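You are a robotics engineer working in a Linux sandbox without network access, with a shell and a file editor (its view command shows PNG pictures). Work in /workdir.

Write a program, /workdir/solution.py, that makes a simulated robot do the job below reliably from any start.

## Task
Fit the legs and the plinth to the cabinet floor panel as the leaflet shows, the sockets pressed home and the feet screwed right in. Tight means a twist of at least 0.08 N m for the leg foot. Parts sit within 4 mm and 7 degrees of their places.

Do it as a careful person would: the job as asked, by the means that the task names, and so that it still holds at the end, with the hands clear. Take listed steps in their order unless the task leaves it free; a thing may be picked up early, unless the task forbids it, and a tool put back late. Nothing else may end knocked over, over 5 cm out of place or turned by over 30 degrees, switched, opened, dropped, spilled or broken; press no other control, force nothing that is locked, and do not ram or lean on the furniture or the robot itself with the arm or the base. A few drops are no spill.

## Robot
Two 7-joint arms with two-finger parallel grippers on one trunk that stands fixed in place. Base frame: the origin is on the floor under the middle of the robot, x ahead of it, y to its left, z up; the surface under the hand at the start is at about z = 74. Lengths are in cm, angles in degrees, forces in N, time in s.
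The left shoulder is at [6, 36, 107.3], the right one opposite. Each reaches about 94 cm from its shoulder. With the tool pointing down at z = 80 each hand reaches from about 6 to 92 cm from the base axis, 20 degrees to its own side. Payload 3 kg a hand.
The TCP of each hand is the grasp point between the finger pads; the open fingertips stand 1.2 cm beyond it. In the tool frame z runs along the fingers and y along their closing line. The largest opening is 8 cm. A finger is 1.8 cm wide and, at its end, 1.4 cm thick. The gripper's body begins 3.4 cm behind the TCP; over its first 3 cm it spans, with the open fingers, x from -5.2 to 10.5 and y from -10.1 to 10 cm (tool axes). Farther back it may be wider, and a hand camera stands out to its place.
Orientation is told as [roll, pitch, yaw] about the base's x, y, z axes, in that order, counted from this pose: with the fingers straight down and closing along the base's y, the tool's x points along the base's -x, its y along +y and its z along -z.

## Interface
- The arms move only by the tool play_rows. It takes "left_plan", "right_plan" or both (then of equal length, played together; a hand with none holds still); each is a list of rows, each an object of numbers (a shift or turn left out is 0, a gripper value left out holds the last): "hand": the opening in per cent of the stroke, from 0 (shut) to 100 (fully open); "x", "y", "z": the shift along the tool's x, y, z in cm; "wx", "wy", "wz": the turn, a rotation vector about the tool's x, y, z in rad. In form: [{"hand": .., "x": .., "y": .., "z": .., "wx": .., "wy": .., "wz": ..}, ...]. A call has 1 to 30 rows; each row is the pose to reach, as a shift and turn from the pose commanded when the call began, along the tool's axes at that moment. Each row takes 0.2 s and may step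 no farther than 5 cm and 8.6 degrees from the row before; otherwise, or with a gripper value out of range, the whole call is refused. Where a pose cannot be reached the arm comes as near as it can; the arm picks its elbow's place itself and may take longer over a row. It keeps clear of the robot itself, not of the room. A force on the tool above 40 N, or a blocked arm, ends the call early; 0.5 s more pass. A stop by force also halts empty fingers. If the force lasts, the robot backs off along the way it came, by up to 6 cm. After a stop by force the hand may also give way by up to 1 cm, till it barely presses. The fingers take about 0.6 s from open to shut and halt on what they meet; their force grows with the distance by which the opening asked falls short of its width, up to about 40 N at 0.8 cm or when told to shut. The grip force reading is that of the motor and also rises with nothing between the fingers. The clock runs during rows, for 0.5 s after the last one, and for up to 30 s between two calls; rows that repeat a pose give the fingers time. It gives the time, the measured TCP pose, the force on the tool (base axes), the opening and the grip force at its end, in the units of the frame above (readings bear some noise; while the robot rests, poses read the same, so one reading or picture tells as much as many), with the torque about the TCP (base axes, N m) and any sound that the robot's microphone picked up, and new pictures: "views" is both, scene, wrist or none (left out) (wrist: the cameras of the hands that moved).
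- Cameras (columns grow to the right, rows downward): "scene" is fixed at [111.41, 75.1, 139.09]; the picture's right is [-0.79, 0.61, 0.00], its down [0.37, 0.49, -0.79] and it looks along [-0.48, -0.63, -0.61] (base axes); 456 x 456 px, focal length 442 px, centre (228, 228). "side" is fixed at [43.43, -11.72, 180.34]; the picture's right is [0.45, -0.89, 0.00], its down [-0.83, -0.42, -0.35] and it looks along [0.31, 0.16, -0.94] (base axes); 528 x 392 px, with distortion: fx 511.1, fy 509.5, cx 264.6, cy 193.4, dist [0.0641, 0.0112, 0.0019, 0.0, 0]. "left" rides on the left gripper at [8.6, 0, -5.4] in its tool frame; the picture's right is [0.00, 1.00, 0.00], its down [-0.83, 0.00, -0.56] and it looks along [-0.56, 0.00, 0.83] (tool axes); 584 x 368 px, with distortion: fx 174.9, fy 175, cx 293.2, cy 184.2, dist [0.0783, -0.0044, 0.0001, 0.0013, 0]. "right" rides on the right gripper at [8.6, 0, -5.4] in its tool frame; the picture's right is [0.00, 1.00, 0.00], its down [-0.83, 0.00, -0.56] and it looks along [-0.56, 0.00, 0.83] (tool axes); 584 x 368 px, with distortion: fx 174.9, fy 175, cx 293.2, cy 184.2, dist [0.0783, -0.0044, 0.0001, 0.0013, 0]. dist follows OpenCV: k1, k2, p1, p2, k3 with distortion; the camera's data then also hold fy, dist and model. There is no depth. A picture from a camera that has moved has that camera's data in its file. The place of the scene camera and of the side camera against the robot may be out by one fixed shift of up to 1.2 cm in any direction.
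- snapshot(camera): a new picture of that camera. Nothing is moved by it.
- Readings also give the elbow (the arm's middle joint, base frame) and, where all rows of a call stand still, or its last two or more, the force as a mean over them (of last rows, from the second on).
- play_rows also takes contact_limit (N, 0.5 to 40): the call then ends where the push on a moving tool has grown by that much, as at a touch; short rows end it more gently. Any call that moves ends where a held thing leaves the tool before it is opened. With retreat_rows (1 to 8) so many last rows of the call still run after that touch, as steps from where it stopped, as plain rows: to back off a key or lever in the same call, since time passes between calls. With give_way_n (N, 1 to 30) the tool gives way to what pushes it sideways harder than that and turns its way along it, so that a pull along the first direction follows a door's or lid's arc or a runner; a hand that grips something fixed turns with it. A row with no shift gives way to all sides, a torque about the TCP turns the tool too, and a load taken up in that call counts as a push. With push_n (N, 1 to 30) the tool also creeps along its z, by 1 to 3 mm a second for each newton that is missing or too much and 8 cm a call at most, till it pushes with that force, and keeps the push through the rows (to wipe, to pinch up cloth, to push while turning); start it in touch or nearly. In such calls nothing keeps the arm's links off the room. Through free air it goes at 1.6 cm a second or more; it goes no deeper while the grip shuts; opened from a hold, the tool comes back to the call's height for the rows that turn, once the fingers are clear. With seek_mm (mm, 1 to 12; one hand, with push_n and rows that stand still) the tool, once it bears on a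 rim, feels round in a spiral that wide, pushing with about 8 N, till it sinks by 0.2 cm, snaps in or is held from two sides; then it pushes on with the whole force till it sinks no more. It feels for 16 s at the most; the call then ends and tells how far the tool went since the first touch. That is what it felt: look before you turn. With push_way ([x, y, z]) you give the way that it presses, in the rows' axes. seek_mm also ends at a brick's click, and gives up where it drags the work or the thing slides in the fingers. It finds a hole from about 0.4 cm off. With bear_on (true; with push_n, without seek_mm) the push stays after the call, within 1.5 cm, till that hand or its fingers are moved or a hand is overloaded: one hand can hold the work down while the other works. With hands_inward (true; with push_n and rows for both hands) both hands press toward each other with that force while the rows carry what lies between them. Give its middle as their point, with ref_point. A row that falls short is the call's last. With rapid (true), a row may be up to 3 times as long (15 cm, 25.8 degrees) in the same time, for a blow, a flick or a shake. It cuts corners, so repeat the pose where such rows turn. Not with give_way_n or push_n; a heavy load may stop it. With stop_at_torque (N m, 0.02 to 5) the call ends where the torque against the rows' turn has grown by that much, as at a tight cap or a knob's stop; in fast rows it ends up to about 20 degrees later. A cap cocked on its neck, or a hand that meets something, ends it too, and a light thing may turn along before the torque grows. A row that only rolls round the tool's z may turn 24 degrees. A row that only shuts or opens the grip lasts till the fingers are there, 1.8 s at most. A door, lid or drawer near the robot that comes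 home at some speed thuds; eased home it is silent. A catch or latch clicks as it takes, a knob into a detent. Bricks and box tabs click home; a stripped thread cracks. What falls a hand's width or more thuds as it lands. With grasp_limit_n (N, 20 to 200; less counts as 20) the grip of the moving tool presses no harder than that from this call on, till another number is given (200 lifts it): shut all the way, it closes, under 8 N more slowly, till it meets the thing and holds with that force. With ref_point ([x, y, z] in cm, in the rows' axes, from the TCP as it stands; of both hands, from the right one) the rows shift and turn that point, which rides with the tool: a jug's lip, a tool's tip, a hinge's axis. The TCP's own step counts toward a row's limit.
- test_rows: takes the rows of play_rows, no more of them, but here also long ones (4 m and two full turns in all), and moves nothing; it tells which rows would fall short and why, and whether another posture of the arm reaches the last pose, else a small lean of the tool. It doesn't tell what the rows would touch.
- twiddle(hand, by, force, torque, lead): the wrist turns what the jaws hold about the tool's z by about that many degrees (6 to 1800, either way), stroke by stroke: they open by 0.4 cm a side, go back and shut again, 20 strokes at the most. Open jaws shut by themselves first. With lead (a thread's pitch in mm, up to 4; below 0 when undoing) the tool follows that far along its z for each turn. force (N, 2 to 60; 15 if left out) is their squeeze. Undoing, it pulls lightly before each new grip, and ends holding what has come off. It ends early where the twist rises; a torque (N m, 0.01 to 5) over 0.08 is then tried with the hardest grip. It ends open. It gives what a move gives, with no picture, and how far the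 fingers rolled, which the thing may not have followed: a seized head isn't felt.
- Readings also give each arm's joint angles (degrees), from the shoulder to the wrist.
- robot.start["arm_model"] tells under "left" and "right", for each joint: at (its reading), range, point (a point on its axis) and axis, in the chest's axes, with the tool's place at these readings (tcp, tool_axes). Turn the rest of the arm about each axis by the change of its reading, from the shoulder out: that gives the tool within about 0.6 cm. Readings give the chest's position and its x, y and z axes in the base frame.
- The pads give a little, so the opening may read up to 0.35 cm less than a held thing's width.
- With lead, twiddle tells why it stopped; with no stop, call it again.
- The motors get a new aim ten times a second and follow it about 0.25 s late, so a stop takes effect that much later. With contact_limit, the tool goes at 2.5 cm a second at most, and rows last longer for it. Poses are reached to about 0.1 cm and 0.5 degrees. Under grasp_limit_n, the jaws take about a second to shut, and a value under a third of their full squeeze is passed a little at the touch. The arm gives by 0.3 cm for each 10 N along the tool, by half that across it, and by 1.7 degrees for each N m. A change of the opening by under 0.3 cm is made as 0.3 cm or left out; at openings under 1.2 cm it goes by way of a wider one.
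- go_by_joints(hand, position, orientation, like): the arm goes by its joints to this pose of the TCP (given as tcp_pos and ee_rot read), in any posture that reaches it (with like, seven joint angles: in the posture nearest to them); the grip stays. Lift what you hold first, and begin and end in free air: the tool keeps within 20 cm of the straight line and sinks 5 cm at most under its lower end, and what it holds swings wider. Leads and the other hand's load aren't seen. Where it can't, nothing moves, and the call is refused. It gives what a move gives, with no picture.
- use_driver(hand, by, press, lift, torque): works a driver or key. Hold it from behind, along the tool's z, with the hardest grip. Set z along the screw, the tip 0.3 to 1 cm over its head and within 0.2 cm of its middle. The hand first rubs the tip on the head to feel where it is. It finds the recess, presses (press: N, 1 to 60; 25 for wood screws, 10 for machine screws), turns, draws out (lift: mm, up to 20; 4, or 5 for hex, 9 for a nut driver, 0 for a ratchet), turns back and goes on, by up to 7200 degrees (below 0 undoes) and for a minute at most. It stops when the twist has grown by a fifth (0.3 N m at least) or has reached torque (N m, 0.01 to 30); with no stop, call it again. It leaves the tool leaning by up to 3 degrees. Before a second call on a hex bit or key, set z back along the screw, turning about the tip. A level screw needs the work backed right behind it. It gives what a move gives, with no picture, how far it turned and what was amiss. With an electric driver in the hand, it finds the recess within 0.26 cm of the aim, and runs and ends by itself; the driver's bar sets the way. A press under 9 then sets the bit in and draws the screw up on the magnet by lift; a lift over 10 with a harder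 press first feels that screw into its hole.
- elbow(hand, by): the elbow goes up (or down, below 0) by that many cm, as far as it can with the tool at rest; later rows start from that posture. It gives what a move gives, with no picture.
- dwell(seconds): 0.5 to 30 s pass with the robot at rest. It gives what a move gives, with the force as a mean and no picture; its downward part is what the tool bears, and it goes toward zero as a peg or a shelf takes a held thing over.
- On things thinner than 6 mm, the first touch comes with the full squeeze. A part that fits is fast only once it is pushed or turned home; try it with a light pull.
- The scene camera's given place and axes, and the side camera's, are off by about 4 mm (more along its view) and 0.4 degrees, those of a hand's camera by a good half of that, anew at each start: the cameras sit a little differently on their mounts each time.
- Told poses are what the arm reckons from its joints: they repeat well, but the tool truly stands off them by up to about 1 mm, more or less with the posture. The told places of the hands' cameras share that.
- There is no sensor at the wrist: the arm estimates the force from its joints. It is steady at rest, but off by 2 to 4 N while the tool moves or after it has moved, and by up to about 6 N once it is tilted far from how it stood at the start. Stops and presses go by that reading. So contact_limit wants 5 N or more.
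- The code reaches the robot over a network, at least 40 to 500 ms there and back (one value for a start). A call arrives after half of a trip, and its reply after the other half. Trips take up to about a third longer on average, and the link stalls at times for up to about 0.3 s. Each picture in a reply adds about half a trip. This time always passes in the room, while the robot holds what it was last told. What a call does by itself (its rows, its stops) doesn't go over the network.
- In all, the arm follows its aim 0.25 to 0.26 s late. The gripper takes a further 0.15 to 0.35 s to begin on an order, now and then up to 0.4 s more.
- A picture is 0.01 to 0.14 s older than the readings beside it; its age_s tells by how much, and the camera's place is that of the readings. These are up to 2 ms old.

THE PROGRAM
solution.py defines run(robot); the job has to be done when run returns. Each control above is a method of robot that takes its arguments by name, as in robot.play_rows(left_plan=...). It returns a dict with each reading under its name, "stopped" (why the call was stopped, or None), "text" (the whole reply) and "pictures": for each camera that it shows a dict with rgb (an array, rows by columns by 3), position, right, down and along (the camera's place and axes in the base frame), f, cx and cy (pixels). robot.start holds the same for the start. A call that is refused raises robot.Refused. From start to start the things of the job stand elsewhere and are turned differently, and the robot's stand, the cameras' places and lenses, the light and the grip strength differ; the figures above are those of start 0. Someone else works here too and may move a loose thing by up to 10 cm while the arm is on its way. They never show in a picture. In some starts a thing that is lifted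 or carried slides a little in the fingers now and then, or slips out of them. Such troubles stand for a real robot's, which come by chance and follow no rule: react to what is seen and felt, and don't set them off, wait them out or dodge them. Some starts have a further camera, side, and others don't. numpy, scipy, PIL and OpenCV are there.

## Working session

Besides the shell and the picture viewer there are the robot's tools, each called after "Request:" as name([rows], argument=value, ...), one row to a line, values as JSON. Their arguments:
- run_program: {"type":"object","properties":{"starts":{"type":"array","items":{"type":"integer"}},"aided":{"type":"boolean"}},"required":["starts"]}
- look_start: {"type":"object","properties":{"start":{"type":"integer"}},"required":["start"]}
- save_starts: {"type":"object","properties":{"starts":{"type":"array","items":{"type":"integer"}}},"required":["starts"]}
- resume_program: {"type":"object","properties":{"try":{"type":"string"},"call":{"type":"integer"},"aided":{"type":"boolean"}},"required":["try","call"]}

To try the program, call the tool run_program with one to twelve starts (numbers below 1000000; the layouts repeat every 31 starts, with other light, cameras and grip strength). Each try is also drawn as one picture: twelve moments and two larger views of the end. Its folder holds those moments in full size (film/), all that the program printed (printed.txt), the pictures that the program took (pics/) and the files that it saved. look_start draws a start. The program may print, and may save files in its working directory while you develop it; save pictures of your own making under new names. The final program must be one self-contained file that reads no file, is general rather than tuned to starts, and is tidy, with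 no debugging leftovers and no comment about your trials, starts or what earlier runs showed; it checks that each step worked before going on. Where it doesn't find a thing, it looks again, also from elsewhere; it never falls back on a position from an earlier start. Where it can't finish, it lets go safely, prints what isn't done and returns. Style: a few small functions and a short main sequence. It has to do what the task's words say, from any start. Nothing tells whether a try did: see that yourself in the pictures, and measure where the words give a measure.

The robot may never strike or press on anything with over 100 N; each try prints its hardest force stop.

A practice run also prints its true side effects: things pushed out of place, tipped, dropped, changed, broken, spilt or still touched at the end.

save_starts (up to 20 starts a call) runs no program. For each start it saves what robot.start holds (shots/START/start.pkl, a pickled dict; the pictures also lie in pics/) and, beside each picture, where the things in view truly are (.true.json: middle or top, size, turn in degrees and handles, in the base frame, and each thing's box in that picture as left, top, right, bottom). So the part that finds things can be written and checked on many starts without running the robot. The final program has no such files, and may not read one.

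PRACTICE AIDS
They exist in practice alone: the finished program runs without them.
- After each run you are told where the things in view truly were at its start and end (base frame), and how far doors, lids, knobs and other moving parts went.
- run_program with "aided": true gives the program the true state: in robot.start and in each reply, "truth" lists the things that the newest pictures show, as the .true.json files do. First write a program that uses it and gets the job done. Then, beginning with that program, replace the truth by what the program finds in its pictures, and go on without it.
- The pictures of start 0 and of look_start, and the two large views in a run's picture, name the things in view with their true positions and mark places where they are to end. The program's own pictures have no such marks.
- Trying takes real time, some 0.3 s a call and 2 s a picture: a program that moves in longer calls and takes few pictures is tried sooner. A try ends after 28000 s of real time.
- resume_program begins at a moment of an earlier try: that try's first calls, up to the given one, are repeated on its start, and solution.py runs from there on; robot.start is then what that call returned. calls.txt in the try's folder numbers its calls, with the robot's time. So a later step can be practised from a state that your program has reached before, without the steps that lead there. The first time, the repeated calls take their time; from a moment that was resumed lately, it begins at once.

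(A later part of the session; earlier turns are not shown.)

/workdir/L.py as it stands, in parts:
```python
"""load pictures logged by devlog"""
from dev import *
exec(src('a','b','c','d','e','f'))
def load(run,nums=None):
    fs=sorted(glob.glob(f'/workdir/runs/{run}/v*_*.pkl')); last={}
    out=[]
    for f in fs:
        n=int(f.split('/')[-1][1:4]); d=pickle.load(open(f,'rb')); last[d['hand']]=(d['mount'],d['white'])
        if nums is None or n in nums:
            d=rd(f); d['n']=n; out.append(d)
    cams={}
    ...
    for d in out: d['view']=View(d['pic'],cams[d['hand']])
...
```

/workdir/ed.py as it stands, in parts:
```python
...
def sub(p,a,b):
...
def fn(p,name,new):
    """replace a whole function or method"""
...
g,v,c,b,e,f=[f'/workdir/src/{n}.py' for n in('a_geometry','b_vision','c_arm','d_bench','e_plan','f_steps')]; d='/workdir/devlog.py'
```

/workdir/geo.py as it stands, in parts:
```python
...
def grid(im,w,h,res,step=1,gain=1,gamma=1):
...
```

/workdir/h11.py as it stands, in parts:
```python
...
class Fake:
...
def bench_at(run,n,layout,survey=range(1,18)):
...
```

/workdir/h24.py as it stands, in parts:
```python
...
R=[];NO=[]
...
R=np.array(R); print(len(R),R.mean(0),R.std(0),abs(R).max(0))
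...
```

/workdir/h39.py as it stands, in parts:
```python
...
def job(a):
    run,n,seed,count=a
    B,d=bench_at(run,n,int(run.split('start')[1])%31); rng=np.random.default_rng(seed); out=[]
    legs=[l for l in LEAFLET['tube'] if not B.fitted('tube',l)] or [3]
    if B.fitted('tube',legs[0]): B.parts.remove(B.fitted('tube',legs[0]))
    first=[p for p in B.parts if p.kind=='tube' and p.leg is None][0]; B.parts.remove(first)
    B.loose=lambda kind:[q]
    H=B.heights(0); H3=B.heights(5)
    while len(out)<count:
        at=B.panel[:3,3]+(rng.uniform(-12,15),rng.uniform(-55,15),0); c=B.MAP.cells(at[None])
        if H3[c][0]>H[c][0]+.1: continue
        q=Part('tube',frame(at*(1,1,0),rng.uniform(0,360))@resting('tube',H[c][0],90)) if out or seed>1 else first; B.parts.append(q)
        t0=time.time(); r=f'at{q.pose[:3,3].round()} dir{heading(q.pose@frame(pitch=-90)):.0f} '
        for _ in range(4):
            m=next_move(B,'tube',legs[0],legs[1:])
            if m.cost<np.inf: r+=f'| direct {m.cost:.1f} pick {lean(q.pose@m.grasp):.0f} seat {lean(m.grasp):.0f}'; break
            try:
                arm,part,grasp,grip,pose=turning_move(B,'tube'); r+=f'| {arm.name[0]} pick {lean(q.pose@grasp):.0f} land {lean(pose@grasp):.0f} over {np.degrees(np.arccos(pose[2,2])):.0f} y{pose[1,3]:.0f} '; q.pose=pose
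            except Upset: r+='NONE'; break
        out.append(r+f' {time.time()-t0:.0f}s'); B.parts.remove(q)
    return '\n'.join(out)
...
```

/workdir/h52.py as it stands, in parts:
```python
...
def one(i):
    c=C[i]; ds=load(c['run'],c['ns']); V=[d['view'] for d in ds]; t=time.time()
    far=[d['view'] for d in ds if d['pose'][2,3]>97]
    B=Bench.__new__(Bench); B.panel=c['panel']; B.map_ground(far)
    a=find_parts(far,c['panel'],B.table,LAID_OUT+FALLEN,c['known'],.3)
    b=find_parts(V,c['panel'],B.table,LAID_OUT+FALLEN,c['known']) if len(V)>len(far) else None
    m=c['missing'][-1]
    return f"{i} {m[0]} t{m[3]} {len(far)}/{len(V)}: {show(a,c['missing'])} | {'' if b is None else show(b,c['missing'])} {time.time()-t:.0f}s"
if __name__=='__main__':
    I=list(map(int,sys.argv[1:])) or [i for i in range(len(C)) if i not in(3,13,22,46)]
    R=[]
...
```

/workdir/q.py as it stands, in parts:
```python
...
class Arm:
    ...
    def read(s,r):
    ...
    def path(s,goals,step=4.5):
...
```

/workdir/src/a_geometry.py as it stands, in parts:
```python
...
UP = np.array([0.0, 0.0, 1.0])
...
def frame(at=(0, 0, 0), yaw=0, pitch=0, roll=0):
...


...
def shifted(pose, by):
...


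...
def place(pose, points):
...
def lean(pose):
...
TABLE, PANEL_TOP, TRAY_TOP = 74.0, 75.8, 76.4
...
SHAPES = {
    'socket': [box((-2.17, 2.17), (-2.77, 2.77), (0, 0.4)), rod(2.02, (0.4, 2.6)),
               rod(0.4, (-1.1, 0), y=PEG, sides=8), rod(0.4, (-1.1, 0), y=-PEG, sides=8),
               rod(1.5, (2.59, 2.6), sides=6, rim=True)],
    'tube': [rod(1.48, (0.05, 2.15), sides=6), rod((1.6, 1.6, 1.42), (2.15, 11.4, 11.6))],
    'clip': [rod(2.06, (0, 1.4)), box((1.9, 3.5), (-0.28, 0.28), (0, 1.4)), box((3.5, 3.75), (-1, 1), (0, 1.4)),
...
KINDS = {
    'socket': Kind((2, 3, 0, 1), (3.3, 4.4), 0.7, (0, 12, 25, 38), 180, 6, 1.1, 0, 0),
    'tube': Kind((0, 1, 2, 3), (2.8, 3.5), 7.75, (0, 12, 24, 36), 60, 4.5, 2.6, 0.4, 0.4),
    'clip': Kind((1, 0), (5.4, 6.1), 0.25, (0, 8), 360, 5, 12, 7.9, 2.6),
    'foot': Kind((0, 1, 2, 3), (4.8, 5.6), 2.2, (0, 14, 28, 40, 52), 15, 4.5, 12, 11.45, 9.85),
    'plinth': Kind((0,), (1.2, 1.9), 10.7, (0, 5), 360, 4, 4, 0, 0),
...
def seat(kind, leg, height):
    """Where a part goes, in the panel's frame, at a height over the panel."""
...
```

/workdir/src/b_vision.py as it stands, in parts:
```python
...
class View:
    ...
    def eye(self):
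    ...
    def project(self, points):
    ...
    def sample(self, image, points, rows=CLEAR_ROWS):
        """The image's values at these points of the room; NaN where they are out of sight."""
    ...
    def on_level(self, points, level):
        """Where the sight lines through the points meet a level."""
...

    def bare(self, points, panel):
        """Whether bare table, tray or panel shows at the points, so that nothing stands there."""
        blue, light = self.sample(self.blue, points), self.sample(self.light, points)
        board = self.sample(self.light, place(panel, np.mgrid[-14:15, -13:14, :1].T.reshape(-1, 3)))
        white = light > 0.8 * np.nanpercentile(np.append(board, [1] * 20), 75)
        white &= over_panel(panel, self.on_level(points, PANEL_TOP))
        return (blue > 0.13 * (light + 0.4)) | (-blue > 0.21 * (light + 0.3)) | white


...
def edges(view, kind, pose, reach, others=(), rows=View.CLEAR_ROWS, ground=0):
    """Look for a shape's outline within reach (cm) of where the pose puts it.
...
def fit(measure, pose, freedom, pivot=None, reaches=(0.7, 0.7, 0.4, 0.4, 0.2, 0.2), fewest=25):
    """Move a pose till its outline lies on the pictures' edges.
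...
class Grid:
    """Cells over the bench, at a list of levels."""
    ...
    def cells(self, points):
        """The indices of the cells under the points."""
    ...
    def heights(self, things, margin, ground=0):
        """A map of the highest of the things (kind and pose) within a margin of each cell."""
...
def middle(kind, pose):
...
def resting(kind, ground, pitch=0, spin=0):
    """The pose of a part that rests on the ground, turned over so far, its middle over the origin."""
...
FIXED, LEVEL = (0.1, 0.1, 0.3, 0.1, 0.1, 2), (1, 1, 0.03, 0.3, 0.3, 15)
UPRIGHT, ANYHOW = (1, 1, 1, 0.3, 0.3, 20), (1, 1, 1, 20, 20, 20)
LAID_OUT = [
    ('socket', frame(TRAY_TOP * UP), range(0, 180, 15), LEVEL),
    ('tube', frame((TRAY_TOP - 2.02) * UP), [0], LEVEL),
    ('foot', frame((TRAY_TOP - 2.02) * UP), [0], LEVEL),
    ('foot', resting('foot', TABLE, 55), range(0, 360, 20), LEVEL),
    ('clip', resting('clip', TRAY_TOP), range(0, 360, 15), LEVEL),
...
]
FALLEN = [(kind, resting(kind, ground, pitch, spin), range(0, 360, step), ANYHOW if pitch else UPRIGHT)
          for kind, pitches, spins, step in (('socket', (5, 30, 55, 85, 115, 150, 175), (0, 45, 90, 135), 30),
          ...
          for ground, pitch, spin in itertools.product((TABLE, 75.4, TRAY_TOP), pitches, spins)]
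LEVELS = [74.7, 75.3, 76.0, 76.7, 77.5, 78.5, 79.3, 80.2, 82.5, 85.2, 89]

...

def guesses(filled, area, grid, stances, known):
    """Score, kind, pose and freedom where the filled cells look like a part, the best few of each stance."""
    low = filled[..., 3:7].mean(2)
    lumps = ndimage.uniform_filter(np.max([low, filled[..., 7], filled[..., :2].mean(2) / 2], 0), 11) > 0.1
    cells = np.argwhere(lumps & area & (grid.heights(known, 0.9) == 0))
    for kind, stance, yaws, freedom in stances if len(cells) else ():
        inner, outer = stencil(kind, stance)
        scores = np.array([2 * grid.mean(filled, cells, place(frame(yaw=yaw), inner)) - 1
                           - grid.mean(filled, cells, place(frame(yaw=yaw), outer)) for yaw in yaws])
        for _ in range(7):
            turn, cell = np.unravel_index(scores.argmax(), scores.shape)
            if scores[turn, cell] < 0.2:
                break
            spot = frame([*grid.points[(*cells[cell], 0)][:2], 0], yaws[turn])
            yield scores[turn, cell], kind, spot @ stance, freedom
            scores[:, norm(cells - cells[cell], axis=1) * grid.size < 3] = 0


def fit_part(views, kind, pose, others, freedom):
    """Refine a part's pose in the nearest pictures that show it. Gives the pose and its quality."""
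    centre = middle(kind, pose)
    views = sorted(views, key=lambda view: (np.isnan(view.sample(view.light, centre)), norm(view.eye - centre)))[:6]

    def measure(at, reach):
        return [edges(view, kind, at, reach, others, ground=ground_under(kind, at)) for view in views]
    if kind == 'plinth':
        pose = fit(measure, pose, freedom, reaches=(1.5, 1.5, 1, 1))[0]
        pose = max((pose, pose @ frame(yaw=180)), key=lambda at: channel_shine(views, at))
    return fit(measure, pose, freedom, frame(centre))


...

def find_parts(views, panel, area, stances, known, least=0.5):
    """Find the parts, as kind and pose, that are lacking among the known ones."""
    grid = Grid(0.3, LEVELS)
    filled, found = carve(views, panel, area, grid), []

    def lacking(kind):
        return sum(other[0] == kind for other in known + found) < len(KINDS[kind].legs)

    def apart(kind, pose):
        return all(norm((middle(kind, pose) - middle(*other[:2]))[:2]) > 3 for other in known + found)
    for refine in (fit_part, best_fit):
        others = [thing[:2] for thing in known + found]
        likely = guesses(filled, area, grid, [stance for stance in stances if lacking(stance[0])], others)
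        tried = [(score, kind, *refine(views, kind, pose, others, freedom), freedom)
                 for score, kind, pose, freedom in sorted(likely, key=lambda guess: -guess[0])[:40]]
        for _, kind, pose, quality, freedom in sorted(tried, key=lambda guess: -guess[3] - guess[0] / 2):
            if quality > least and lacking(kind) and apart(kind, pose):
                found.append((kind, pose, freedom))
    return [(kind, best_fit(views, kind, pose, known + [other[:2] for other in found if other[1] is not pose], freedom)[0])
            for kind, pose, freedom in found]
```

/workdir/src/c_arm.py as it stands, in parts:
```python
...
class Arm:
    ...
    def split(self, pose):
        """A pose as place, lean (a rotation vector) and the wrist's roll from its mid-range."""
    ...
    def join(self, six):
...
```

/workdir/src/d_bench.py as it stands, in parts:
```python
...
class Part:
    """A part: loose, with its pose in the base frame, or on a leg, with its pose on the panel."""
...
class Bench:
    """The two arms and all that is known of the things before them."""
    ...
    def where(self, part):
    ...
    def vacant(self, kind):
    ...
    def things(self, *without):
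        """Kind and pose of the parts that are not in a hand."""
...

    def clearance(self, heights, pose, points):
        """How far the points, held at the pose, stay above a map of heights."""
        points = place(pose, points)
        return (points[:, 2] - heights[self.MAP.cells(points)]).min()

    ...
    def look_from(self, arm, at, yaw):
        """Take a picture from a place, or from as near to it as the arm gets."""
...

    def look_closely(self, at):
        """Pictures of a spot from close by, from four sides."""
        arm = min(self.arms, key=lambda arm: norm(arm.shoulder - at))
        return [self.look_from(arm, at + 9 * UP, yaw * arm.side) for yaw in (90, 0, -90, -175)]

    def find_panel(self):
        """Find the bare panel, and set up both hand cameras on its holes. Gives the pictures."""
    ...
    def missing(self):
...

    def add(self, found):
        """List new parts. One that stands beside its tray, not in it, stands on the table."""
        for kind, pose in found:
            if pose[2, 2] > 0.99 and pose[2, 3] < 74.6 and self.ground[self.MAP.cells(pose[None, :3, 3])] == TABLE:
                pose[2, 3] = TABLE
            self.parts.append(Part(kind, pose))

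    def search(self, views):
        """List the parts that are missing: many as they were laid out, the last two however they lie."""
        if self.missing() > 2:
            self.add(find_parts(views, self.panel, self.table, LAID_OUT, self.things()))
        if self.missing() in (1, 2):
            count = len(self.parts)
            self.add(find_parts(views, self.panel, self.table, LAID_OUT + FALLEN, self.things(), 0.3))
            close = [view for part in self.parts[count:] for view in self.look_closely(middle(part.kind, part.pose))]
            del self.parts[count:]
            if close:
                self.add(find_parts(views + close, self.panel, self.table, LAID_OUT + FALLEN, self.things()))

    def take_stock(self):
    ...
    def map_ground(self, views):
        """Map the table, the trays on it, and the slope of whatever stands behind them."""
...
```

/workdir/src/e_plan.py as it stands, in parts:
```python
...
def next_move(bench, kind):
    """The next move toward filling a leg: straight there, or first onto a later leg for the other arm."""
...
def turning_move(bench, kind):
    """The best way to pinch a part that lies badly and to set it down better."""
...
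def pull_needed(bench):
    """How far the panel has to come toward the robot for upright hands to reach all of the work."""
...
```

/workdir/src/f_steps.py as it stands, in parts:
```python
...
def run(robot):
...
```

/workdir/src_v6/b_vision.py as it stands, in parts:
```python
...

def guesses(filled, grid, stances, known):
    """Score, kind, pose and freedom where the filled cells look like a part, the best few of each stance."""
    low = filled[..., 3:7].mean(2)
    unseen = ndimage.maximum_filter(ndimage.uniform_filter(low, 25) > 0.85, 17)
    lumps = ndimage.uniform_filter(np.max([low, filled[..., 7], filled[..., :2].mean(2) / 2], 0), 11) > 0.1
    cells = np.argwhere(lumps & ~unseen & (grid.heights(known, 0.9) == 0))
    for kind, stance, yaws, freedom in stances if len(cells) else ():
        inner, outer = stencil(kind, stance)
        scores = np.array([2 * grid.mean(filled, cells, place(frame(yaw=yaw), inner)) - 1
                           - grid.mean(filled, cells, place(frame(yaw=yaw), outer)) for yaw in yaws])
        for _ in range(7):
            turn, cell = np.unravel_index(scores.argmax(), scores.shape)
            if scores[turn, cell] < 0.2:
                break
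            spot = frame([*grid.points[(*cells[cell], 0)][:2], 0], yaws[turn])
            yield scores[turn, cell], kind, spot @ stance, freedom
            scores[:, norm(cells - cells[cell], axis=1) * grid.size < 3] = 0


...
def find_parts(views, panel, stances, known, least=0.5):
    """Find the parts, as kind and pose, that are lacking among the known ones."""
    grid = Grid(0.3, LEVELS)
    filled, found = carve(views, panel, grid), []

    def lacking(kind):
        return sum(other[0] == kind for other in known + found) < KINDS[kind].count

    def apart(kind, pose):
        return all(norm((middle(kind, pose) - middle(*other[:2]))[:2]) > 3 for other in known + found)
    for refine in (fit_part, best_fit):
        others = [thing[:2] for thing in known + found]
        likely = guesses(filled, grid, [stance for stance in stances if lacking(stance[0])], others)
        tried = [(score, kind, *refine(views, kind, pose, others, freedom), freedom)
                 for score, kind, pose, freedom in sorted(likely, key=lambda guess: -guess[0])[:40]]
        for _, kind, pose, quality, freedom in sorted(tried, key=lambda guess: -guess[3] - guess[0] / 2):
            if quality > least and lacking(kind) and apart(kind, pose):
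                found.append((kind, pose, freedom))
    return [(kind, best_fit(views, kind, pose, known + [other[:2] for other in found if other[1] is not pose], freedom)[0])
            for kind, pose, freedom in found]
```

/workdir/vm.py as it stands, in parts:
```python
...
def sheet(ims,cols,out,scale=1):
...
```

View /workdir/o.png

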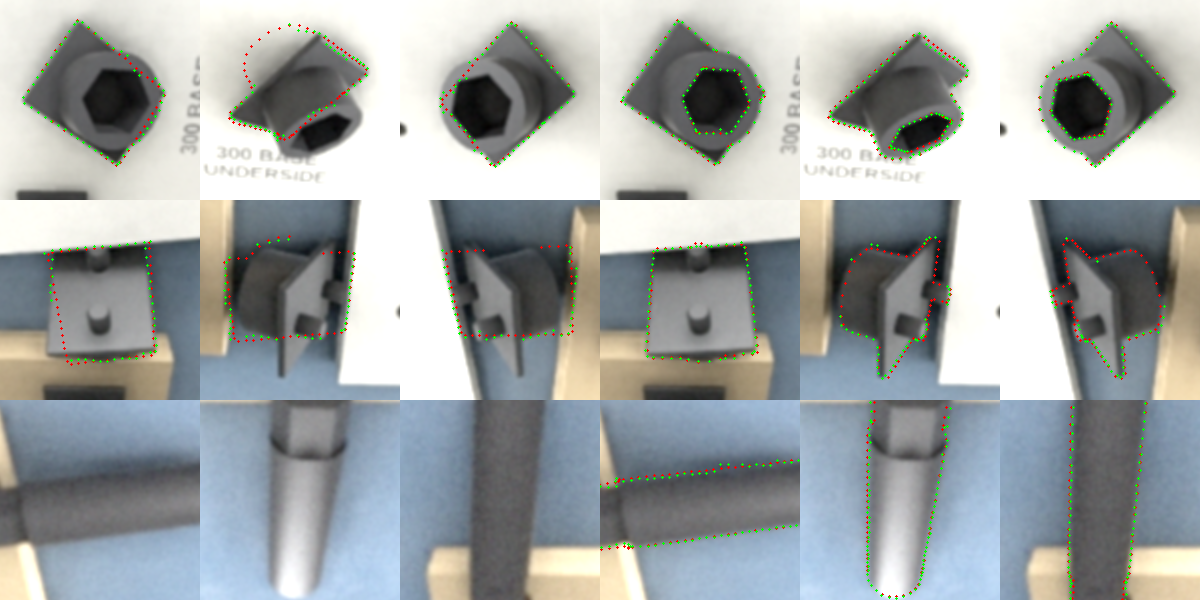

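```bash
cd /workdir; python3 - <<'E'
from ed import *
fn(v,'carve','''
def carve(views, panel, area, known, grid):
    """1 in the cells where something new stands, 0 where a picture sees past to bare ground, else a half.

    Only pictures count in which no known thing, but the table's area, lies in line with the cell.
    """
    filled, clear = np.zeros(grid.points.shape[:3], np.float32), [view.clear_of(known) for view in views]
    for row, points in zip(np.array_split(filled, 8), np.array_split(grid.points, 8)):
        points = points.reshape(-1, 3)
        left, sightings = np.arange(len(points)), np.zeros(len(points))
        for view, mask in zip(views, clear):
            backed = area[grid.cells(view.on_level(points[left], TABLE))]
            sightings[left] += backed & (view.sample(mask, points[left]) > 0.9)
            left = left[~view.bare(points[left], panel)]
        row.flat[left] = np.where(sightings[left] > 1, 1, 0.5)
    return filled
''')
sub(v,"""    def bare(self, points, panel):""",'''    def clear_of(self, things):
        """An image that is 0 where one of the things shows and 1 elsewhere."""
        image = np.ones_like(self.light)
        for points in (place(pose, solid.points) for kind, pose in things for solid in SHAPES[kind]):
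            cv2.fillConvexPoly(image, cv2.convexHull(np.int32(self.project(points))), 0)
        return cv2.erode(image, None)

    def bare(self, points, panel):''')
sub(v,"carve(views, panel, area, grid), []","carve(views, panel, area, known, grid), []")
sub(v,'''def find_parts(''','''def any_way_round(views, kind, pose, others):
    """Fit a fallen part afresh from the ways it could lie about its middle, and give the best pose."""
    centre, own = middle(kind, pose), frame(-middle(kind, np.eye(4)))
    pitches, spins = FALLS[kind]
    starts = [frame(centre, yaw, pitch) @ frame(yaw=spin) @ own
              for yaw, pitch, spin in itertools.product(range(0, 360, 30), pitches, spins)]
    best = fit_part(views, kind, pose, others, FIXED)
    if best[1] < 0.85:
        other = max((fit_part(views, kind, start, others, ANYHOW) for start in starts), key=lambda found: found[1])
        best = other if other[1] > best[1] + 0.05 else best
    return best[0]


def find_parts(''')
s=open(v).read(); i=s.index("FALLEN = [("); j=s.index("LEVELS = [")
s=s[:i]+'''FALLS = {  # how far a fallen part may have tipped over, and how it may be spun about its own axis
    'socket': ((5, 30, 55, 85, 115, 150, 175), (0, 45, 90, 135)),
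    'tube': ((0, 20, 70, 90, 110), [0]),
    'foot': ((0, 30, 55, 90, 125, 150, 180), [0]),
    'clip': ((0, 30), (0, 90, 180, 270)),
    'plinth': ((), ()),
}
FALLEN = [(kind, resting(kind, ground, pitch, spin), range(0, 360, 10 if kind == 'tube' else 30),
           ANYHOW if pitch else UPRIGHT)
          for kind, ways in FALLS.items() for ground, pitch, spin in itertools.product((TABLE, 75.4, TRAY_TOP), *ways)]
'''+s[j:]
s=s.replace("    if best[1] < 0.85:\n        other = max","    if best[1] < 0.85 and starts:\n        other = max")
open(v,'w').write(s)
fn(b,'add','''
    def add(self, found):
        """List new parts. One that seems to stand a little over or under the surface stands on it."""
        floor = self.heights(0)
        for kind, pose in found:
            level = floor[self.MAP.cells(pose[None, :3, 3])][0]
            if pose[2, 2] > 0.99 and abs(pose[2, 3] - level) < 0.6:
                pose[2, 3] = level
            self.parts.append(Part(kind, pose))
''')
sub(b,"""            if close:
                self.add(find_parts(views + close, self.panel, self.table, LAID_OUT + FALLEN, self.things()))""",
"""            found = find_parts(views + close, self.panel, self.table, LAID_OUT + FALLEN, self.things()) if close else []
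            self.add([(kind, any_way_round(views + close, kind, pose, self.things())) for kind, pose in found])""")
sub('h52.py',"""    m=c['missing'][-1]
""","""    m=c['missing'][-1]; b=b and [(k,any_way_round(V,k,p,c['known'])) for k,p in b]
""")
E
OMP_NUM_THREADS=1 timeout 570 python3 h52.py 0 10 25 42 45 8 2>/dev/null
```

```text
1 good of 6
0 socket t31 10/14: BAD socket[72.  8. 77.] e0.6 z-0.5 t5 | BAD socket[73.  8. 77.] e1.1 z-1.0 t147 44s
10 socket t114 10/14: BAD socket[64. 25. 75.] e1.1 z-1.0 t173 | BAD socket[64. 25. 76.] e1.0 z-0.9 t172 83s
25 tube t102 12/16: NONE | NONE 23s
42 clip t9 10/14: BAD clip[77. 15. 76.] e1.5 z-0.9 t22 | BAD clip[77. 15. 76.] e1.5 z-0.9 t22 25s
45 clip t0 8/12: ok e0.6 z-0.4 t0 | ok e0.5 z-0.3 t0 28s
8 socket t0 10/14: BAD socket[60.  3. 78.] e0.5 z0.5 t144 | ok e0.2 z0.0 t0 29s
```

```bash
cd /workdir; cat > h57.py <<'E'
from L import *
C=pickle.load(open('cases.pkl','rb')); ims=[]
for i in map(int,sys.argv[1:]):
    c=C[i]; ds=load(c['run'],c['ns']); V=[d['view'] for d in ds]; k,at,yaw,t=c['missing'][-1]; at=np.array(at)
    B=Bench.__new__(Bench); B.panel=c['panel']; B.map_ground(V[:10]); G=Grid(.3,LEVELS); F=carve(V,c['panel'],B.table,c['known'],G)
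    x,y=(int(a[0]) for a in G.cells(at[None])); ims+=[cv2.resize((F[x-25:x+25,y-25:y+25,l]*255).astype('u1'),None,fx=3,fy=3,interpolation=0) for l in range(7)]
    L=sorted(guesses(F,B.table,G,[s for s in LAID_OUT+FALLEN if s[0]==k],c['known']),key=lambda g:-g[0]); print(i,len(L)); out=[]
    for r,(s,_,p,fr) in enumerate(L[:150]):
        q,ql=fit_part(V,k,p,c['known'],fr); out.append((round(float(ql),2),r,round(float(s),2),round(float(norm(middle(k,q)-at)),1),int(np.degrees(np.arccos(q[2,2].clip(-1,1))))))
    print(sorted(out)[::-1][:6])
sheet(ims,7,'o.png',1)
E
OMP_NUM_THREADS=1 python3 h57.py 0 10 25 42
```

```text
0 95
[(0.53, 3, 0.7, 1.2, 145), (0.4, 4, 0.7, 1.5, 155), (0.34, 21, 0.64, 1.4, 175), (0.33, 78, 0.33, 37.6, 90), (0.33, 32, 0.6, 0.1, 83), (0.33, 7, 0.68, 0.8, 54)]
10 57
[(0.47, 1, 0.84, 0.9, 172), (0.44, 5, 0.82, 0.6, 154), (0.43, 14, 0.75, 1.0, 179), (0.42, 6, 0.82, 0.4, 151), (0.36, 2, 0.83, 0.6, 154), (0.35, 29, 0.59, 0.7, 10)]
25 0
[]
42 13
[(0.53, 12, 0.23, 1.0, 26), (0.45, 2, 0.35, 0.8, 0), (0.45, 0, 0.36, 0.8, 0), (0.44, 8, 0.29, 1.3, 30), (0.44, 7, 0.29, 0.8, 0), (0.43, 10, 0.27, 0.7, 31)]
```

View /workdir/o.png

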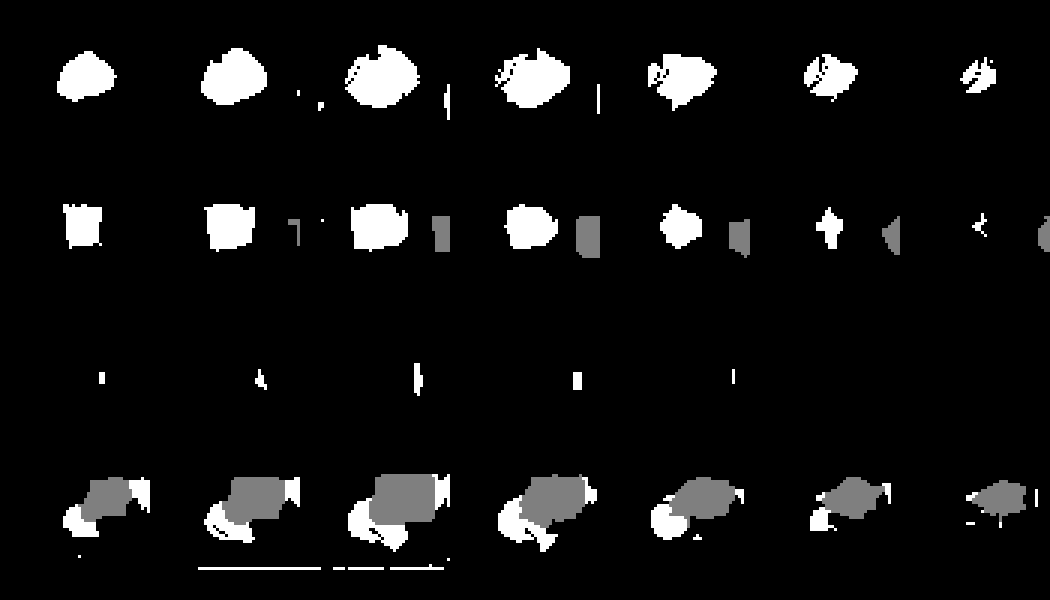

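```bash
cd /workdir; cat > h58.py <<'E'
from L import *
from multiprocessing import Pool
C=pickle.load(open('cases.pkl','rb'))
def fp(views,kind,pose,others,reaches,n):
    centre=middle(kind,pose); views=sorted(views,key=lambda view:(np.isnan(view.sample(view.light,centre)),norm(view.eye-centre)))[:n]
    return fit(lambda at,reach:[edges(v,kind,at,reach,others,ground=74) for v in views],pose,ANYHOW,frame(centre),reaches)
def one(i):
    c=C[i]; ds=load(c['run'],c['ns']); V=[d['view'] for d in ds]; k,at,yaw,t=c['missing'][-1]; at=np.array(at)
    B=Bench.__new__(Bench); B.panel=c['panel']; B.map_ground(V[:10]); G=Grid(.3,LEVELS); F=carve(V,c['panel'],B.table,c['known'],G)
    L=sorted(guesses(F,B.table,G,[s for s in LAID_OUT+FALLEN if s[0]==k],c['known']),key=lambda g:-g[0])
    cs=np.array([middle(k,g[2]) for g in L[:15]]); cen=np.median(cs,0); out=f'{i} {k} t{t} centre err {cen-at}'
    for reaches in ((.7,.7,.4,.4,.2,.2),(1.2,1.2,.8,.8,.5,.3,.2)):
        t0=time.time(); R=[fp(V,k,frame(cen,y,p)@frame(yaw=s)@frame(-middle(k,np.eye(4))),c['known'],reaches,4) for y,p,s in itertools.product(range(0,360,30),*FALLS[k])]
        R.sort(key=lambda r:-r[1]); out+='\n    '+' '.join(f"q{q:.2f} e{norm(middle(k,p)-at):.1f} t{np.degrees(np.arccos(p[2,2].clip(-1,1))):.0f};" for p,q in R[:5])+f' {time.time()-t0:.0f}s'
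    return out
with Pool(2) as p: print('\n'.join(p.map(one,map(int,sys.argv[1:]),1)))
E
OMP_NUM_THREADS=1 python3 h58.py 0 10 42 45 18 27
```

```text
0 socket t31 centre err [ 0.2   1.1  -0.99]
    q0.35 e1.6 t158; q0.35 e1.3 t148; q0.33 e1.6 t173; q0.32 e1.7 t172; q0.32 e1.6 t177; 11s
    q0.62 e1.1 t147; q0.61 e1.1 t147; q0.54 e1.2 t150; q0.46 e1.2 t148; q0.41 e1.5 t166; 12s
10 socket t114 centre err [-0.   0.3 -0. ]
    q0.58 e0.1 t115; q0.38 e0.8 t179; q0.37 e0.8 t178; q0.37 e0.5 t155; q0.36 e0.6 t160; 12s
    q0.60 e0.1 t115; q0.47 e1.0 t172; q0.46 e1.0 t173; q0.44 e1.0 t174; q0.44 e1.0 t176; 14s
42 clip t9 centre err [-0.7  -1.1   0.24]
    q0.45 e1.1 t38; q0.45 e0.9 t33; q0.45 e1.2 t35; q0.45 e1.1 t32; q0.45 e0.8 t10; 6s
    q0.52 e1.0 t9; q0.52 e1.0 t9; q0.52 e1.0 t9; q0.52 e1.0 t9; q0.52 e1.1 t39; 6s
45 clip t0 centre err [-0.   0.4 -0.4]
    q0.56 e0.6 t18; q0.55 e0.5 t2; q0.55 e0.5 t2; q0.55 e0.5 t2; q0.55 e0.5 t2; 6s
    q0.54 e0.5 t16; q0.53 e0.5 t0; q0.53 e0.5 t0; q0.53 e0.5 t0; q0.53 e0.5 t0; 6s
18 socket t31 centre err [ 0.1  -0.2  -0.58]
    q0.86 e0.1 t31; q0.84 e0.1 t32; q0.56 e0.8 t156; q0.53 e0.6 t169; q0.53 e0.7 t157; 11s
    q0.85 e0.1 t31; q0.85 e0.1 t32; q0.85 e0.1 t32; q0.84 e0.1 t31; q0.84 e0.1 t32; 13s
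27 socket t0 centre err [ 0.2 -0.8  0.3]
    q0.90 e0.2 t0; q0.61 e0.3 t1; q0.50 e0.5 t9; q0.42 e0.5 t10; q0.40 e0.4 t178; 10s
    q0.93 e0.2 t0; q0.93 e0.2 t0; q0.93 e0.2 t0; q0.93 e0.2 t0; q0.93 e0.2 t0; 12s
```

```bash
cd /workdir; python3 - <<'E'
from ed import *
sub(v,"""    if kind == 'plinth':
        pose = fit(measure, pose, freedom, reaches=(1.5, 1.5, 1, 1))[0]
""","""    if kind == 'plinth' or freedom == ANYHOW:
        pose = fit(measure, pose, freedom, frame(centre), reaches=(1.5, 1.5, 1, 1))[0]
    if kind == 'plinth':
""")
fn(v,'carve','''
def carve(views, panel, floor, known, grid):
    """1 in the cells where something new stands, 0 where a picture sees past to bare ground, else a half.

    floor is a map of the surfaces that parts can lie on, inf elsewhere. Only pictures count in
    which such a surface, and no known thing, lies in line with the cell.
    """
    filled, clear = np.zeros(grid.points.shape[:3], np.float32), [view.clear_of(known) for view in views]
    for row, points in zip(np.array_split(filled, 8), np.array_split(grid.points, 8)):
        points = points.reshape(-1, 3)
        left, sightings = np.flatnonzero(points[:, 2] > floor[grid.cells(points)]), np.zeros(len(points))
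        for view, mask in zip(views, clear):
            backed = floor[grid.cells(view.on_level(points[left], TABLE))] < np.inf
            sightings[left] += backed & (view.sample(mask, points[left]) > 0.9)
            left = left[~view.bare(points[left], panel)]
        row.flat[left] = np.where(sightings[left] > 1, 1, 0.5)
    return filled
''')
sub(v,"def guesses(filled, area, grid, stances, known):","def guesses(filled, grid, stances, known):")
sub(v,"lumps & area & (grid","lumps & (grid")
sub(v,"def find_parts(views, panel, area,","def find_parts(views, panel, floor,")
sub(v,"carve(views, panel, area, known, grid), []","carve(views, panel, floor, known, grid), []")
sub(v,"guesses(filled, area, grid, [","guesses(filled, grid, [")
sub(b,"""    def clearance(self""",'''    def floor(self):
        """A map of the surfaces that parts can lie on; inf elsewhere."""
        return np.where(self.table, self.MAP.heights([('panel', self.panel)], 0, self.ground), np.inf)

    def clearance(self''')
fn(b,'add','''
    def add(self, found):
        """List new parts. One that seems to stand a little over or under the surface stands on it."""
        for kind, pose in found:
            level = self.floor()[self.MAP.cells(pose[None, :3, 3])][0]
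            if pose[2, 2] > 0.99 and abs(pose[2, 3] - level) < 0.6:
                pose[2, 3] = level
            self.parts.append(Part(kind, pose))
''')
fn(b,'search','''
    def search(self, views):
        """List the parts that are missing: many as they were laid out, the last two however they lie."""
        def find(pictures, stances, least=0.5):
            return find_parts(pictures, self.panel, self.floor(), stances, self.things(), least)
        if self.missing() > 2:
            self.add(find(views, LAID_OUT))
        if self.missing() in (1, 2):
            close = [view for guess in find(views, LAID_OUT + FALLEN, 0.3) for view in self.look_closely(middle(*guess))]
            found = find(views + close, LAID_OUT + FALLEN, 0.4) if close else []
            self.add([(kind, any_way_round(views + close, kind, pose, self.things())) for kind, pose in found])
''')
fn(b,'look_closely','''
    def look_closely(self, at):
        """Pictures of a spot from four sides, from as close as a standing tube there would allow."""
        arm = min(self.arms, key=lambda arm: norm(arm.shoulder - at))
        return [self.look_from(arm, at + 11 * UP, yaw * arm.side) for yaw in (90, 0, -90, -175)]
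''')
s=open('h52.py').read().replace("B.table","B.floor()"); open('h52.py','w').write(s)
s=open('h52.py').read().replace("c['known']) if len(V)","c['known'],.4) if len(V)").replace("(3,13,22,46)","(3,13,22,25,46)"); open('h52.py','w').write(s)
E
OMP_NUM_THREADS=1 timeout 570 python3 h52.py 0 10 42 45 8 18 2>/dev/null; cat h2.py | head -30
```

```text
5 good of 6
0 socket t31 10/14: ok e0.1 z-0.0 t33 | ok e0.2 z-0.1 t31 38s
10 socket t114 10/14: BAD socket[64. 25. 75.] e1.2 z-1.0 t175 | BAD socket[64. 25. 76.] e1.1 z-0.9 t173 71s
42 clip t9 10/14: ok e0.4 z-0.3 t0 | ok e0.4 z-0.3 t0 27s
45 clip t0 8/12: ok e0.5 z-0.4 t10 | ok e0.5 z-0.4 t10 33s
8 socket t0 10/14: ok e0.1 z-0.0 t0 | ok e0.2 z0.0 t0 28s
18 socket t31 10/14: ok e0.1 z-0.0 t31 | ok e0.1 z-0.0 t32 29s
"""standard detection harness"""
from L import *
import multiprocessing as mp
def job(run):
    ds=load(run,range(1,40)); 
    ds=ds[:next(i for i,d in enumerate(ds) if d['panel'] is not None and d['mount'][0,3]!=0)+8]; views=[d['view'] for d in ds]; panel=ds[-1]['panel']
    t0=time.time(); F=find_parts(views,panel,LAID_OUT,[]); dt=time.time()-t0
    out=[];T=[x for x in alltruth(ds,frame) if x[0]!='panel']; worst=0;wy=0
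    for k,P,t in T:
        c=[(norm(place(p,np.array(MID[k],float))-t['centre']),p) for kk,p in F if kk==k]
        e,p=min(c,key=lambda x:x[0]) if c else (99,None)
        if e>.45: out.append(f"{k}{np.array(t['centre'])}t{t['tilt']} e{e:.1f}")
        else:
            worst=max(worst,e)
            if k in('socket','clip','plinth'): wy=max(wy,abs(wrap(heading(p)-heading(P),180 if k=='socket' else 360)))
            if abs(lean(p)-t['tilt'])>4: out.append(f"{k} lean {lean(p):.0f}/{t['tilt']}")
    return f'{run} v{len(ds)} {len(F)}/{len(T)} worst {worst:.2f} yaw {wy:.1f} {dt:.0f}s '+' '.join(out)
if __name__=='__main__':
    runs=sys.argv[1:] or sorted(r[5:] for r in glob.glob('runs/02[123]_*'))
    with mp.Pool(2) as p:
        for r in p.imap(job,runs): print(r,flush=True)
```

```bash
cd /workdir; python3 - <<'E'
from ed import *
sub(b,"""            close = [view for guess in find(views, LAID_OUT + FALLEN, 0.3) for view in self.look_closely(middle(*guess))]
""","""            count = len(self.parts)
            self.add(find(views, LAID_OUT + FALLEN, 0.3))
            close = [view for part in self.parts[count:] for view in self.look_closely(middle(part.kind, part.pose))]
            del self.parts[count:]
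""")
sub(b,"Pictures of a spot from four sides, from as close as a standing tube there would allow.","Pictures of a spot from close by, from four sides.")
sub(b,"at + 11 * UP","at + 9 * UP")
fn(v,'any_way_round','''
def any_way_round(views, kind, pose, others):
    """Unless a part's pose fits well, fit it afresh from all the ways it could lie there."""
    own = frame(-middle(kind, np.eye(4)))
    starts = [frame(middle(kind, pose) + rise * UP, yaw, pitch) @ frame(yaw=spin) @ own
              for rise, yaw, pitch, spin in itertools.product((0, 0.9), range(0, 360, 30), *FALLS[kind])]
    quality = fit_part(views, kind, pose, others, FIXED)[1]
    fits = [fit_part(views, kind, start, others, ANYHOW) for start in starts if quality < 0.8]
    return max([(pose, quality + 0.05), *fits], key=lambda found: found[1])[0]
''')
sub('h2.py',"t0=time.time(); F=find_parts(views,panel,LAID_OUT,[])","B=Bench.__new__(Bench); B.panel=panel; B.map_ground(views); t0=time.time(); F=find_parts(views,panel,B.floor(),LAID_OUT,[])")
sub('h2.py',"ds=load(run,range(1,40)); ","ds=load(run,range(1,30)); ")
sub('h2.py',"ds=ds[:next(i for i,d in enumerate(ds) if d['panel'] is not None and d['mount'][0,3]!=0)+8]; views=[d['view'] for d in ds]; panel=ds[-1]['panel']",
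"e=int(re.search(r' search v(\\d+)',open(f'runs/{run}/log.txt').read()).group(1)); panel=ds[e]['panel']; ds=ds[:e]; views=[d['view'] for d in ds]")
sub('h2.py',"import multiprocessing as mp","import multiprocessing as mp,re")
sub('h2.py',"sorted(r[5:] for r in glob.glob('runs/02[123]_*'))","list({int(r.split('start')[1])%31:r[5:] for r in sorted(glob.glob('runs/0[23]*_*')) if len(glob.glob(r+'/v*'))>30 and glob.glob(r+'/v017_look_from*') and glob.glob(r+'/v001_look_from*')}.values())")
E
OMP_NUM_THREADS=1 timeout 570 python3 h2.py 2>&1 | sed 's/_start/_/; s/ v17//' | paste -d'|' - - | cut -c1-200
```

```text
024_10 15/15 worst 0.25 yaw 1.1 12s foot[ 64.1 -34.6  75.8]t2 e0.5|027_322 15/15 worst 0.12 yaw 0.4 11s 
024_13 15/15 worst 0.23 yaw 1.3 12s foot[ 71.9 -34.2  75.7]t0 e0.5|031_386 15/15 worst 0.33 yaw 0.7 11s 
024_16 15/15 worst 0.15 yaw 1.9 11s |031_389 15/15 worst 0.41 yaw 1.4 14s foot lean 0/5
024_19 15/15 worst 0.22 yaw 1.1 11s |031_374 15/15 worst 0.17 yaw 0.3 12s 
032_375 15/15 worst 0.33 yaw 0.6 11s |031_377 15/15 worst 0.16 yaw 1.8 10s foot[ 70.3 -29.5  75.7]t0 e0.5
032_379 15/15 worst 0.18 yaw 0.4 11s |031_381 15/15 worst 0.33 yaw 0.8 13s 
032_372 15/15 worst 0.12 yaw 0.4 11s |027_311 15/15 worst 0.16 yaw 0.4 11s 
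027_314 15/15 worst 0.34 yaw 0.8 12s |032_383 15/15 worst 0.36 yaw 0.7 12s foot lean 0/5
027_325 15/15 worst 0.33 yaw 0.4 11s |032_378 15/15 worst 0.43 yaw 0.3 12s 
026_8 15/15 worst 0.20 yaw 0.7 11s |028_328 15/15 worst 0.33 yaw 0.8 12s foot lean 0/5
032_392 15/15 worst 0.34 yaw 1.3 11s |028_331 15/15 worst 0.20 yaw 1.3 13s 
028_332 15/15 worst 0.10 yaw 1.8 11s |031_395 15/15 worst 0.17 yaw 0.8 11s 
028_334 15/15 worst 0.23 yaw 1.2 16s foot[ 75.7 -29.5  75.7]t0 e0.5|029_335 15/15 worst 0.23 yaw 1.3 10s plinth[69.2 57.  83.6]t0 e0.7
029_336 15/15 worst 0.16 yaw 1.3 10s |030_337 15/15 worst 0.17 yaw 0.5 10s 
029_338 15/15 worst 0.13 yaw 0.4 12s |029_339 15/15 worst 0.35 yaw 1.1 11s 
030_340 15/15 worst 0.35 yaw 1.2 11s foot lean 0/5|
```

```bash
cd /workdir
python3 - <<'E'
from ed import *
sub('h52.py',"b=b and [(k,any_way_round(V,k,p,c['known'])) for k,p in b]","b=b and [(k,any_way_round(V,k,p,c['known'])) for k,p in b]; pickle.dump((b or a,B.ground,B.table),open(f'found/{i}.pkl','wb'))")
E
mkdir -p found; OMP_NUM_THREADS=1 nohup python3 h52.py > h52.out 2> h52.err & cat /workdir/h36.py; sleep 570
```

```text
"""planning rehearsal of all tubes and clips from each run's survey"""
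from h11 import *
import multiprocessing as mp
def job(run):
    lay=int(run.split('start')[1])%31
    try: B,d=bench_at(run,18,lay)
    except Exception as e: return run+' '+repr(e)[:50]
    if B.missing(): B.parts=[]; B.look_closely=lambda at: []; B.search([x["view"] for x in load(run,range(1,18))])
    B.panel=shifted(B.panel,(-pull_needed(B),0,0)); out=run+f" missing {B.missing()}"
    for kind in ('socket','tube','clip'):
        legs=LEAFLET[kind]; out+=' |'
        for i,leg in enumerate(legs):
            while not B.fitted(kind,leg):
                m=next_move(B,kind,leg,legs[i+1:])
                if m.cost==np.inf: return out+' NONE'
                m.part.leg,m.part.pose=m.leg,seat(kind,m.leg,KINDS[kind].home)
                out+=f' {m.leg}{m.arm.name[0]}{lean(m.grasp):.0f}:{m.cost:.1f}' if kind!='socket' else f' {m.cost:.0f}'
    return out
if __name__=='__main__':
    seen={}
    for r in sorted(glob.glob('runs/0[23]*')):
        if glob.glob(r+'/v018_*'): seen[int(r.split('start')[1])%31]=r[5:]
    print(sorted(seen))
    with mp.Pool(2) as p:
        for r in p.imap(job,seen.values()): print(r,flush=True)
```

```bash
cd /workdir; cat > h36.py <<'E'
"""planning rehearsal of the whole job from each layout's survey"""
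from h11 import *
import multiprocessing as mp
def job(run):
    lay=int(run.split('start')[1])%31
    B,d=bench_at(run,18,lay)
    if B.missing(): B.parts=[]; B.look_closely=lambda at: []; B.search([x["view"] for x in load(run,range(1,18))])
    B.panel=shifted(B.panel,(-pull_needed(B),0,0)); out=f"{lay}"
    for kind in KINDS:
        out+=' |'
        while B.vacant(kind):
            m=next_move(B,kind)
            if m.cost==np.inf: return out+' NONE'
            m.part.leg,m.part.pose=m.leg,seat(kind,m.leg,KINDS[kind].release if kind=='foot' else KINDS[kind].home)
            out+=f' {m.cost:.0f}'+(f'/{lean(m.grasp):.0f}' if lean(m.grasp)>15 else '')
    return out
if __name__=='__main__':
    seen={}
    for r in sorted(glob.glob('runs/0[23]*')):
        if glob.glob(r+'/v018_*') and glob.glob(r+'/v001_look_from*'): seen[int(r.split('start')[1])%31]=r[5:]
    with mp.Pool(2) as p:
        for r in p.imap(job,seen.values()): print(r,flush=True)
E
cat > h59.py <<'E'
"""planning on the found poses of the fallen cases"""
from h11 import *
import multiprocessing as mp,os
C=pickle.load(open('cases.pkl','rb'))
def bench_of(i):
    c=C[i]; F,ground,table=pickle.load(open(f'found/{i}.pkl','rb')); lay=int(c['run'].split('start')[1])%31
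    B=Bench(Fake(pickle.load(open(f'shots/{lay}/start.pkl','rb')))); B.panel,B.ground,B.table=c['panel'],ground,table
    d=pickle.load(open(glob.glob(f"runs/{c['run']}/v{c['ns'][0]:03d}_*")[0],'rb'))
    for k,p,leg,l in d['parts']:
        if any(k==k2 and norm((p if leg is None else c['panel']@p)-p2)<.01 for k2,p2 in c['known']): B.parts.append(Part(k,p,leg))
    B.add(F); return B,B.parts[-1]
def job(i):
    B,P=bench_of(i); k=P.kind; t=time.time(); B.loose=lambda kind:[P]
    if not B.vacant(k): return f'{i} full'
    m=next_move(B,k); out=f"{i} {k} t{np.degrees(np.arccos(P.pose[2,2].clip(-1,1))):.0f} {middle(k,P.pose).round(0)} "
    if m.cost<np.inf: return out+f'direct {m.cost:.1f} lean {lean(P.pose@m.grasp):.0f}'
    try: a,_,g,w,p=turning_move(B,k)
    except Upset: return out+'NO PINCH'
    return out+f'turn {a.name} lean {lean(P.pose@g):.0f} w{w[1]} to {p[:3,3].round(0)} over {np.degrees(np.arccos(p[2,2].clip(-1,1))):.0f} lean {lean(p@g):.0f} {time.time()-t:.0f}s'
if __name__=='__main__':
    with mp.Pool(2) as p:
        for r in p.imap(job,list(map(int,sys.argv[1:])) or [i for i in range(47) if os.path.exists(f'found/{i}.pkl')]): print(r,flush=True)
E
sleep 400; wc -l h52.err; cat h52.out
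```

```text
42 h52.err
40 good of 42
10 socket t114 10/14: BAD socket[64. 25. 75.] e1.2 z-1.0 t175 | ok e0.1 z0.0 t115 100s
35 clip t0 10/14: BAD clip[77. 25. 75.] e1.5 z0.2 t19 | BAD clip[78. 26. 75.] e0.7 z0.5 t10 48s
```

```bash
cd /workdir; OMP_NUM_THREADS=1 timeout 400 python3 h59.py | sed -E 's/ +/ /g; s/\[ /[/g; s/\. / /g; s/\.\]/]/g; s/socket/S/; s/direct/D/' | paste -d'|' - - | cut -c1-190; python3 - <<'E'
from h59 import *
ims=[]
for i in (35,43,10):
    B,P=bench_of(i); c=C[i]; at=np.array(c['missing'][-1][1]); x,y=(int(a[0]) for a in B.MAP.cells(at[None]))
    H=np.clip((B.heights(0,P)[x-30:x+30,y-30:y+30]-73)*40,0,255).astype('u1'); H[30,30]=255
    ims.append(cv2.resize(H,None,fx=4,fy=4,interpolation=0))
sheet(ims,3,'o.png',1)
E
```

```text
0 S t31 [72 8 78] D 3.5 lean 31|1 S t45 [68 30 77] D 4.6 lean 7
2 S t29 [63 28 77] turn left lean 10 w6.5 to [64 37 78] over 16 lean 10 8s|4 S t180 [67 16 78] turn right lean 30 w6.0 to [65 -43 76] over 100 lean 50 11s
5 S t53 [69 23 77] D 7.4 lean 15|6 S t31 [65 26 78] D 3.3 lean 19
7 S t32 [63 20 77] D 4.1 lean 22|8 S t0 [60 2 78] D 0.1 lean 0
9 S t0 [72 32 78] D 0.0 lean 0|10 S t115 [64 25 76] turn left lean 10 w5.0 to [73 32 79] over 55 lean 50 6s
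11 S t30 [63 37 78] D 3.0 lean 5|12 S t0 [60 17 78] D 4.9 lean 12
14 clip t0 [80 33 77] D 0.6 lean 0|15 clip t0 [80 34 77] D 0.7 lean 0
16 S t1 [64 27 78] D 0.1 lean 1|17 foot t0 [67 -39 76] D 0.0 lean 0
18 S t32 [72 -1 78] turn right lean 10 w6.0 to [75 -42 75] over 12 lean 10 10s|19 S t31 [65 8 78] D 2.2 lean 19
20 foot t55 [66 -35 76] D 4.2 lean 29|21 S t0 [75 41 78] D 1.4 lean 0
23 tube t106 [93 -29 77] NO PINCH|24 foot t55 [64 -35 76] D 4.1 lean 27
26 tube t90 [75 -21 78] turn right lean 20 w4.0 to [73 -37 76] over 90 lean 20 1s|27 S t0 [59 7 78] D 2.3 lean 0
28 tube t90 [90 -5 75] NO PINCH|29 tube t0 [80 -12 82] D 0.0 lean 0
30 tube t90 [80 -23 78] turn right lean 40 w4.5 to [62 -38 74] over 5 lean 50 3s|31 tube t0 [80 -21 82] D 0.0 lean 0
32 foot t0 [73 -38 76] D 0.0 lean 0|33 clip t0 [79 30 77] D 0.7 lean 0
34 S t0 [65 41 78] D 1.7 lean 12|35 clip t10 [78 26 75] NO PINCH
36 tube t89 [70 19 77] turn left lean 10 w4.0 to [61 54 76] over 90 lean 11 3s|37 tube t89 [68 12 77] turn left lean 50 w4.0 to [64 59 74] over 1 lean 39 1s
38 S t31 [62 16 78] turn right lean 10 w6.0 to [61 -44 75] over 11 lean 10 12s|39 S t31 [74 9 78] D 1.5 lean 19
40 S t32 [63 25 77] D 1.4 lean 20|41 tube t89 [57 13 77] turn right lean 0 w4.0 to [56 -41 76] over 90 lean 1 3s
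42 clip t0 [78 15 77] NO PINCH|43 clip t0 [90 24 75] NO PINCH
44 clip t0 [74 38 77] D 2.3 lean 0|45 clip t10 [68 10 76] turn left lean 0 w6.5 to [69 38 77] over 10 lean 0 3s
```

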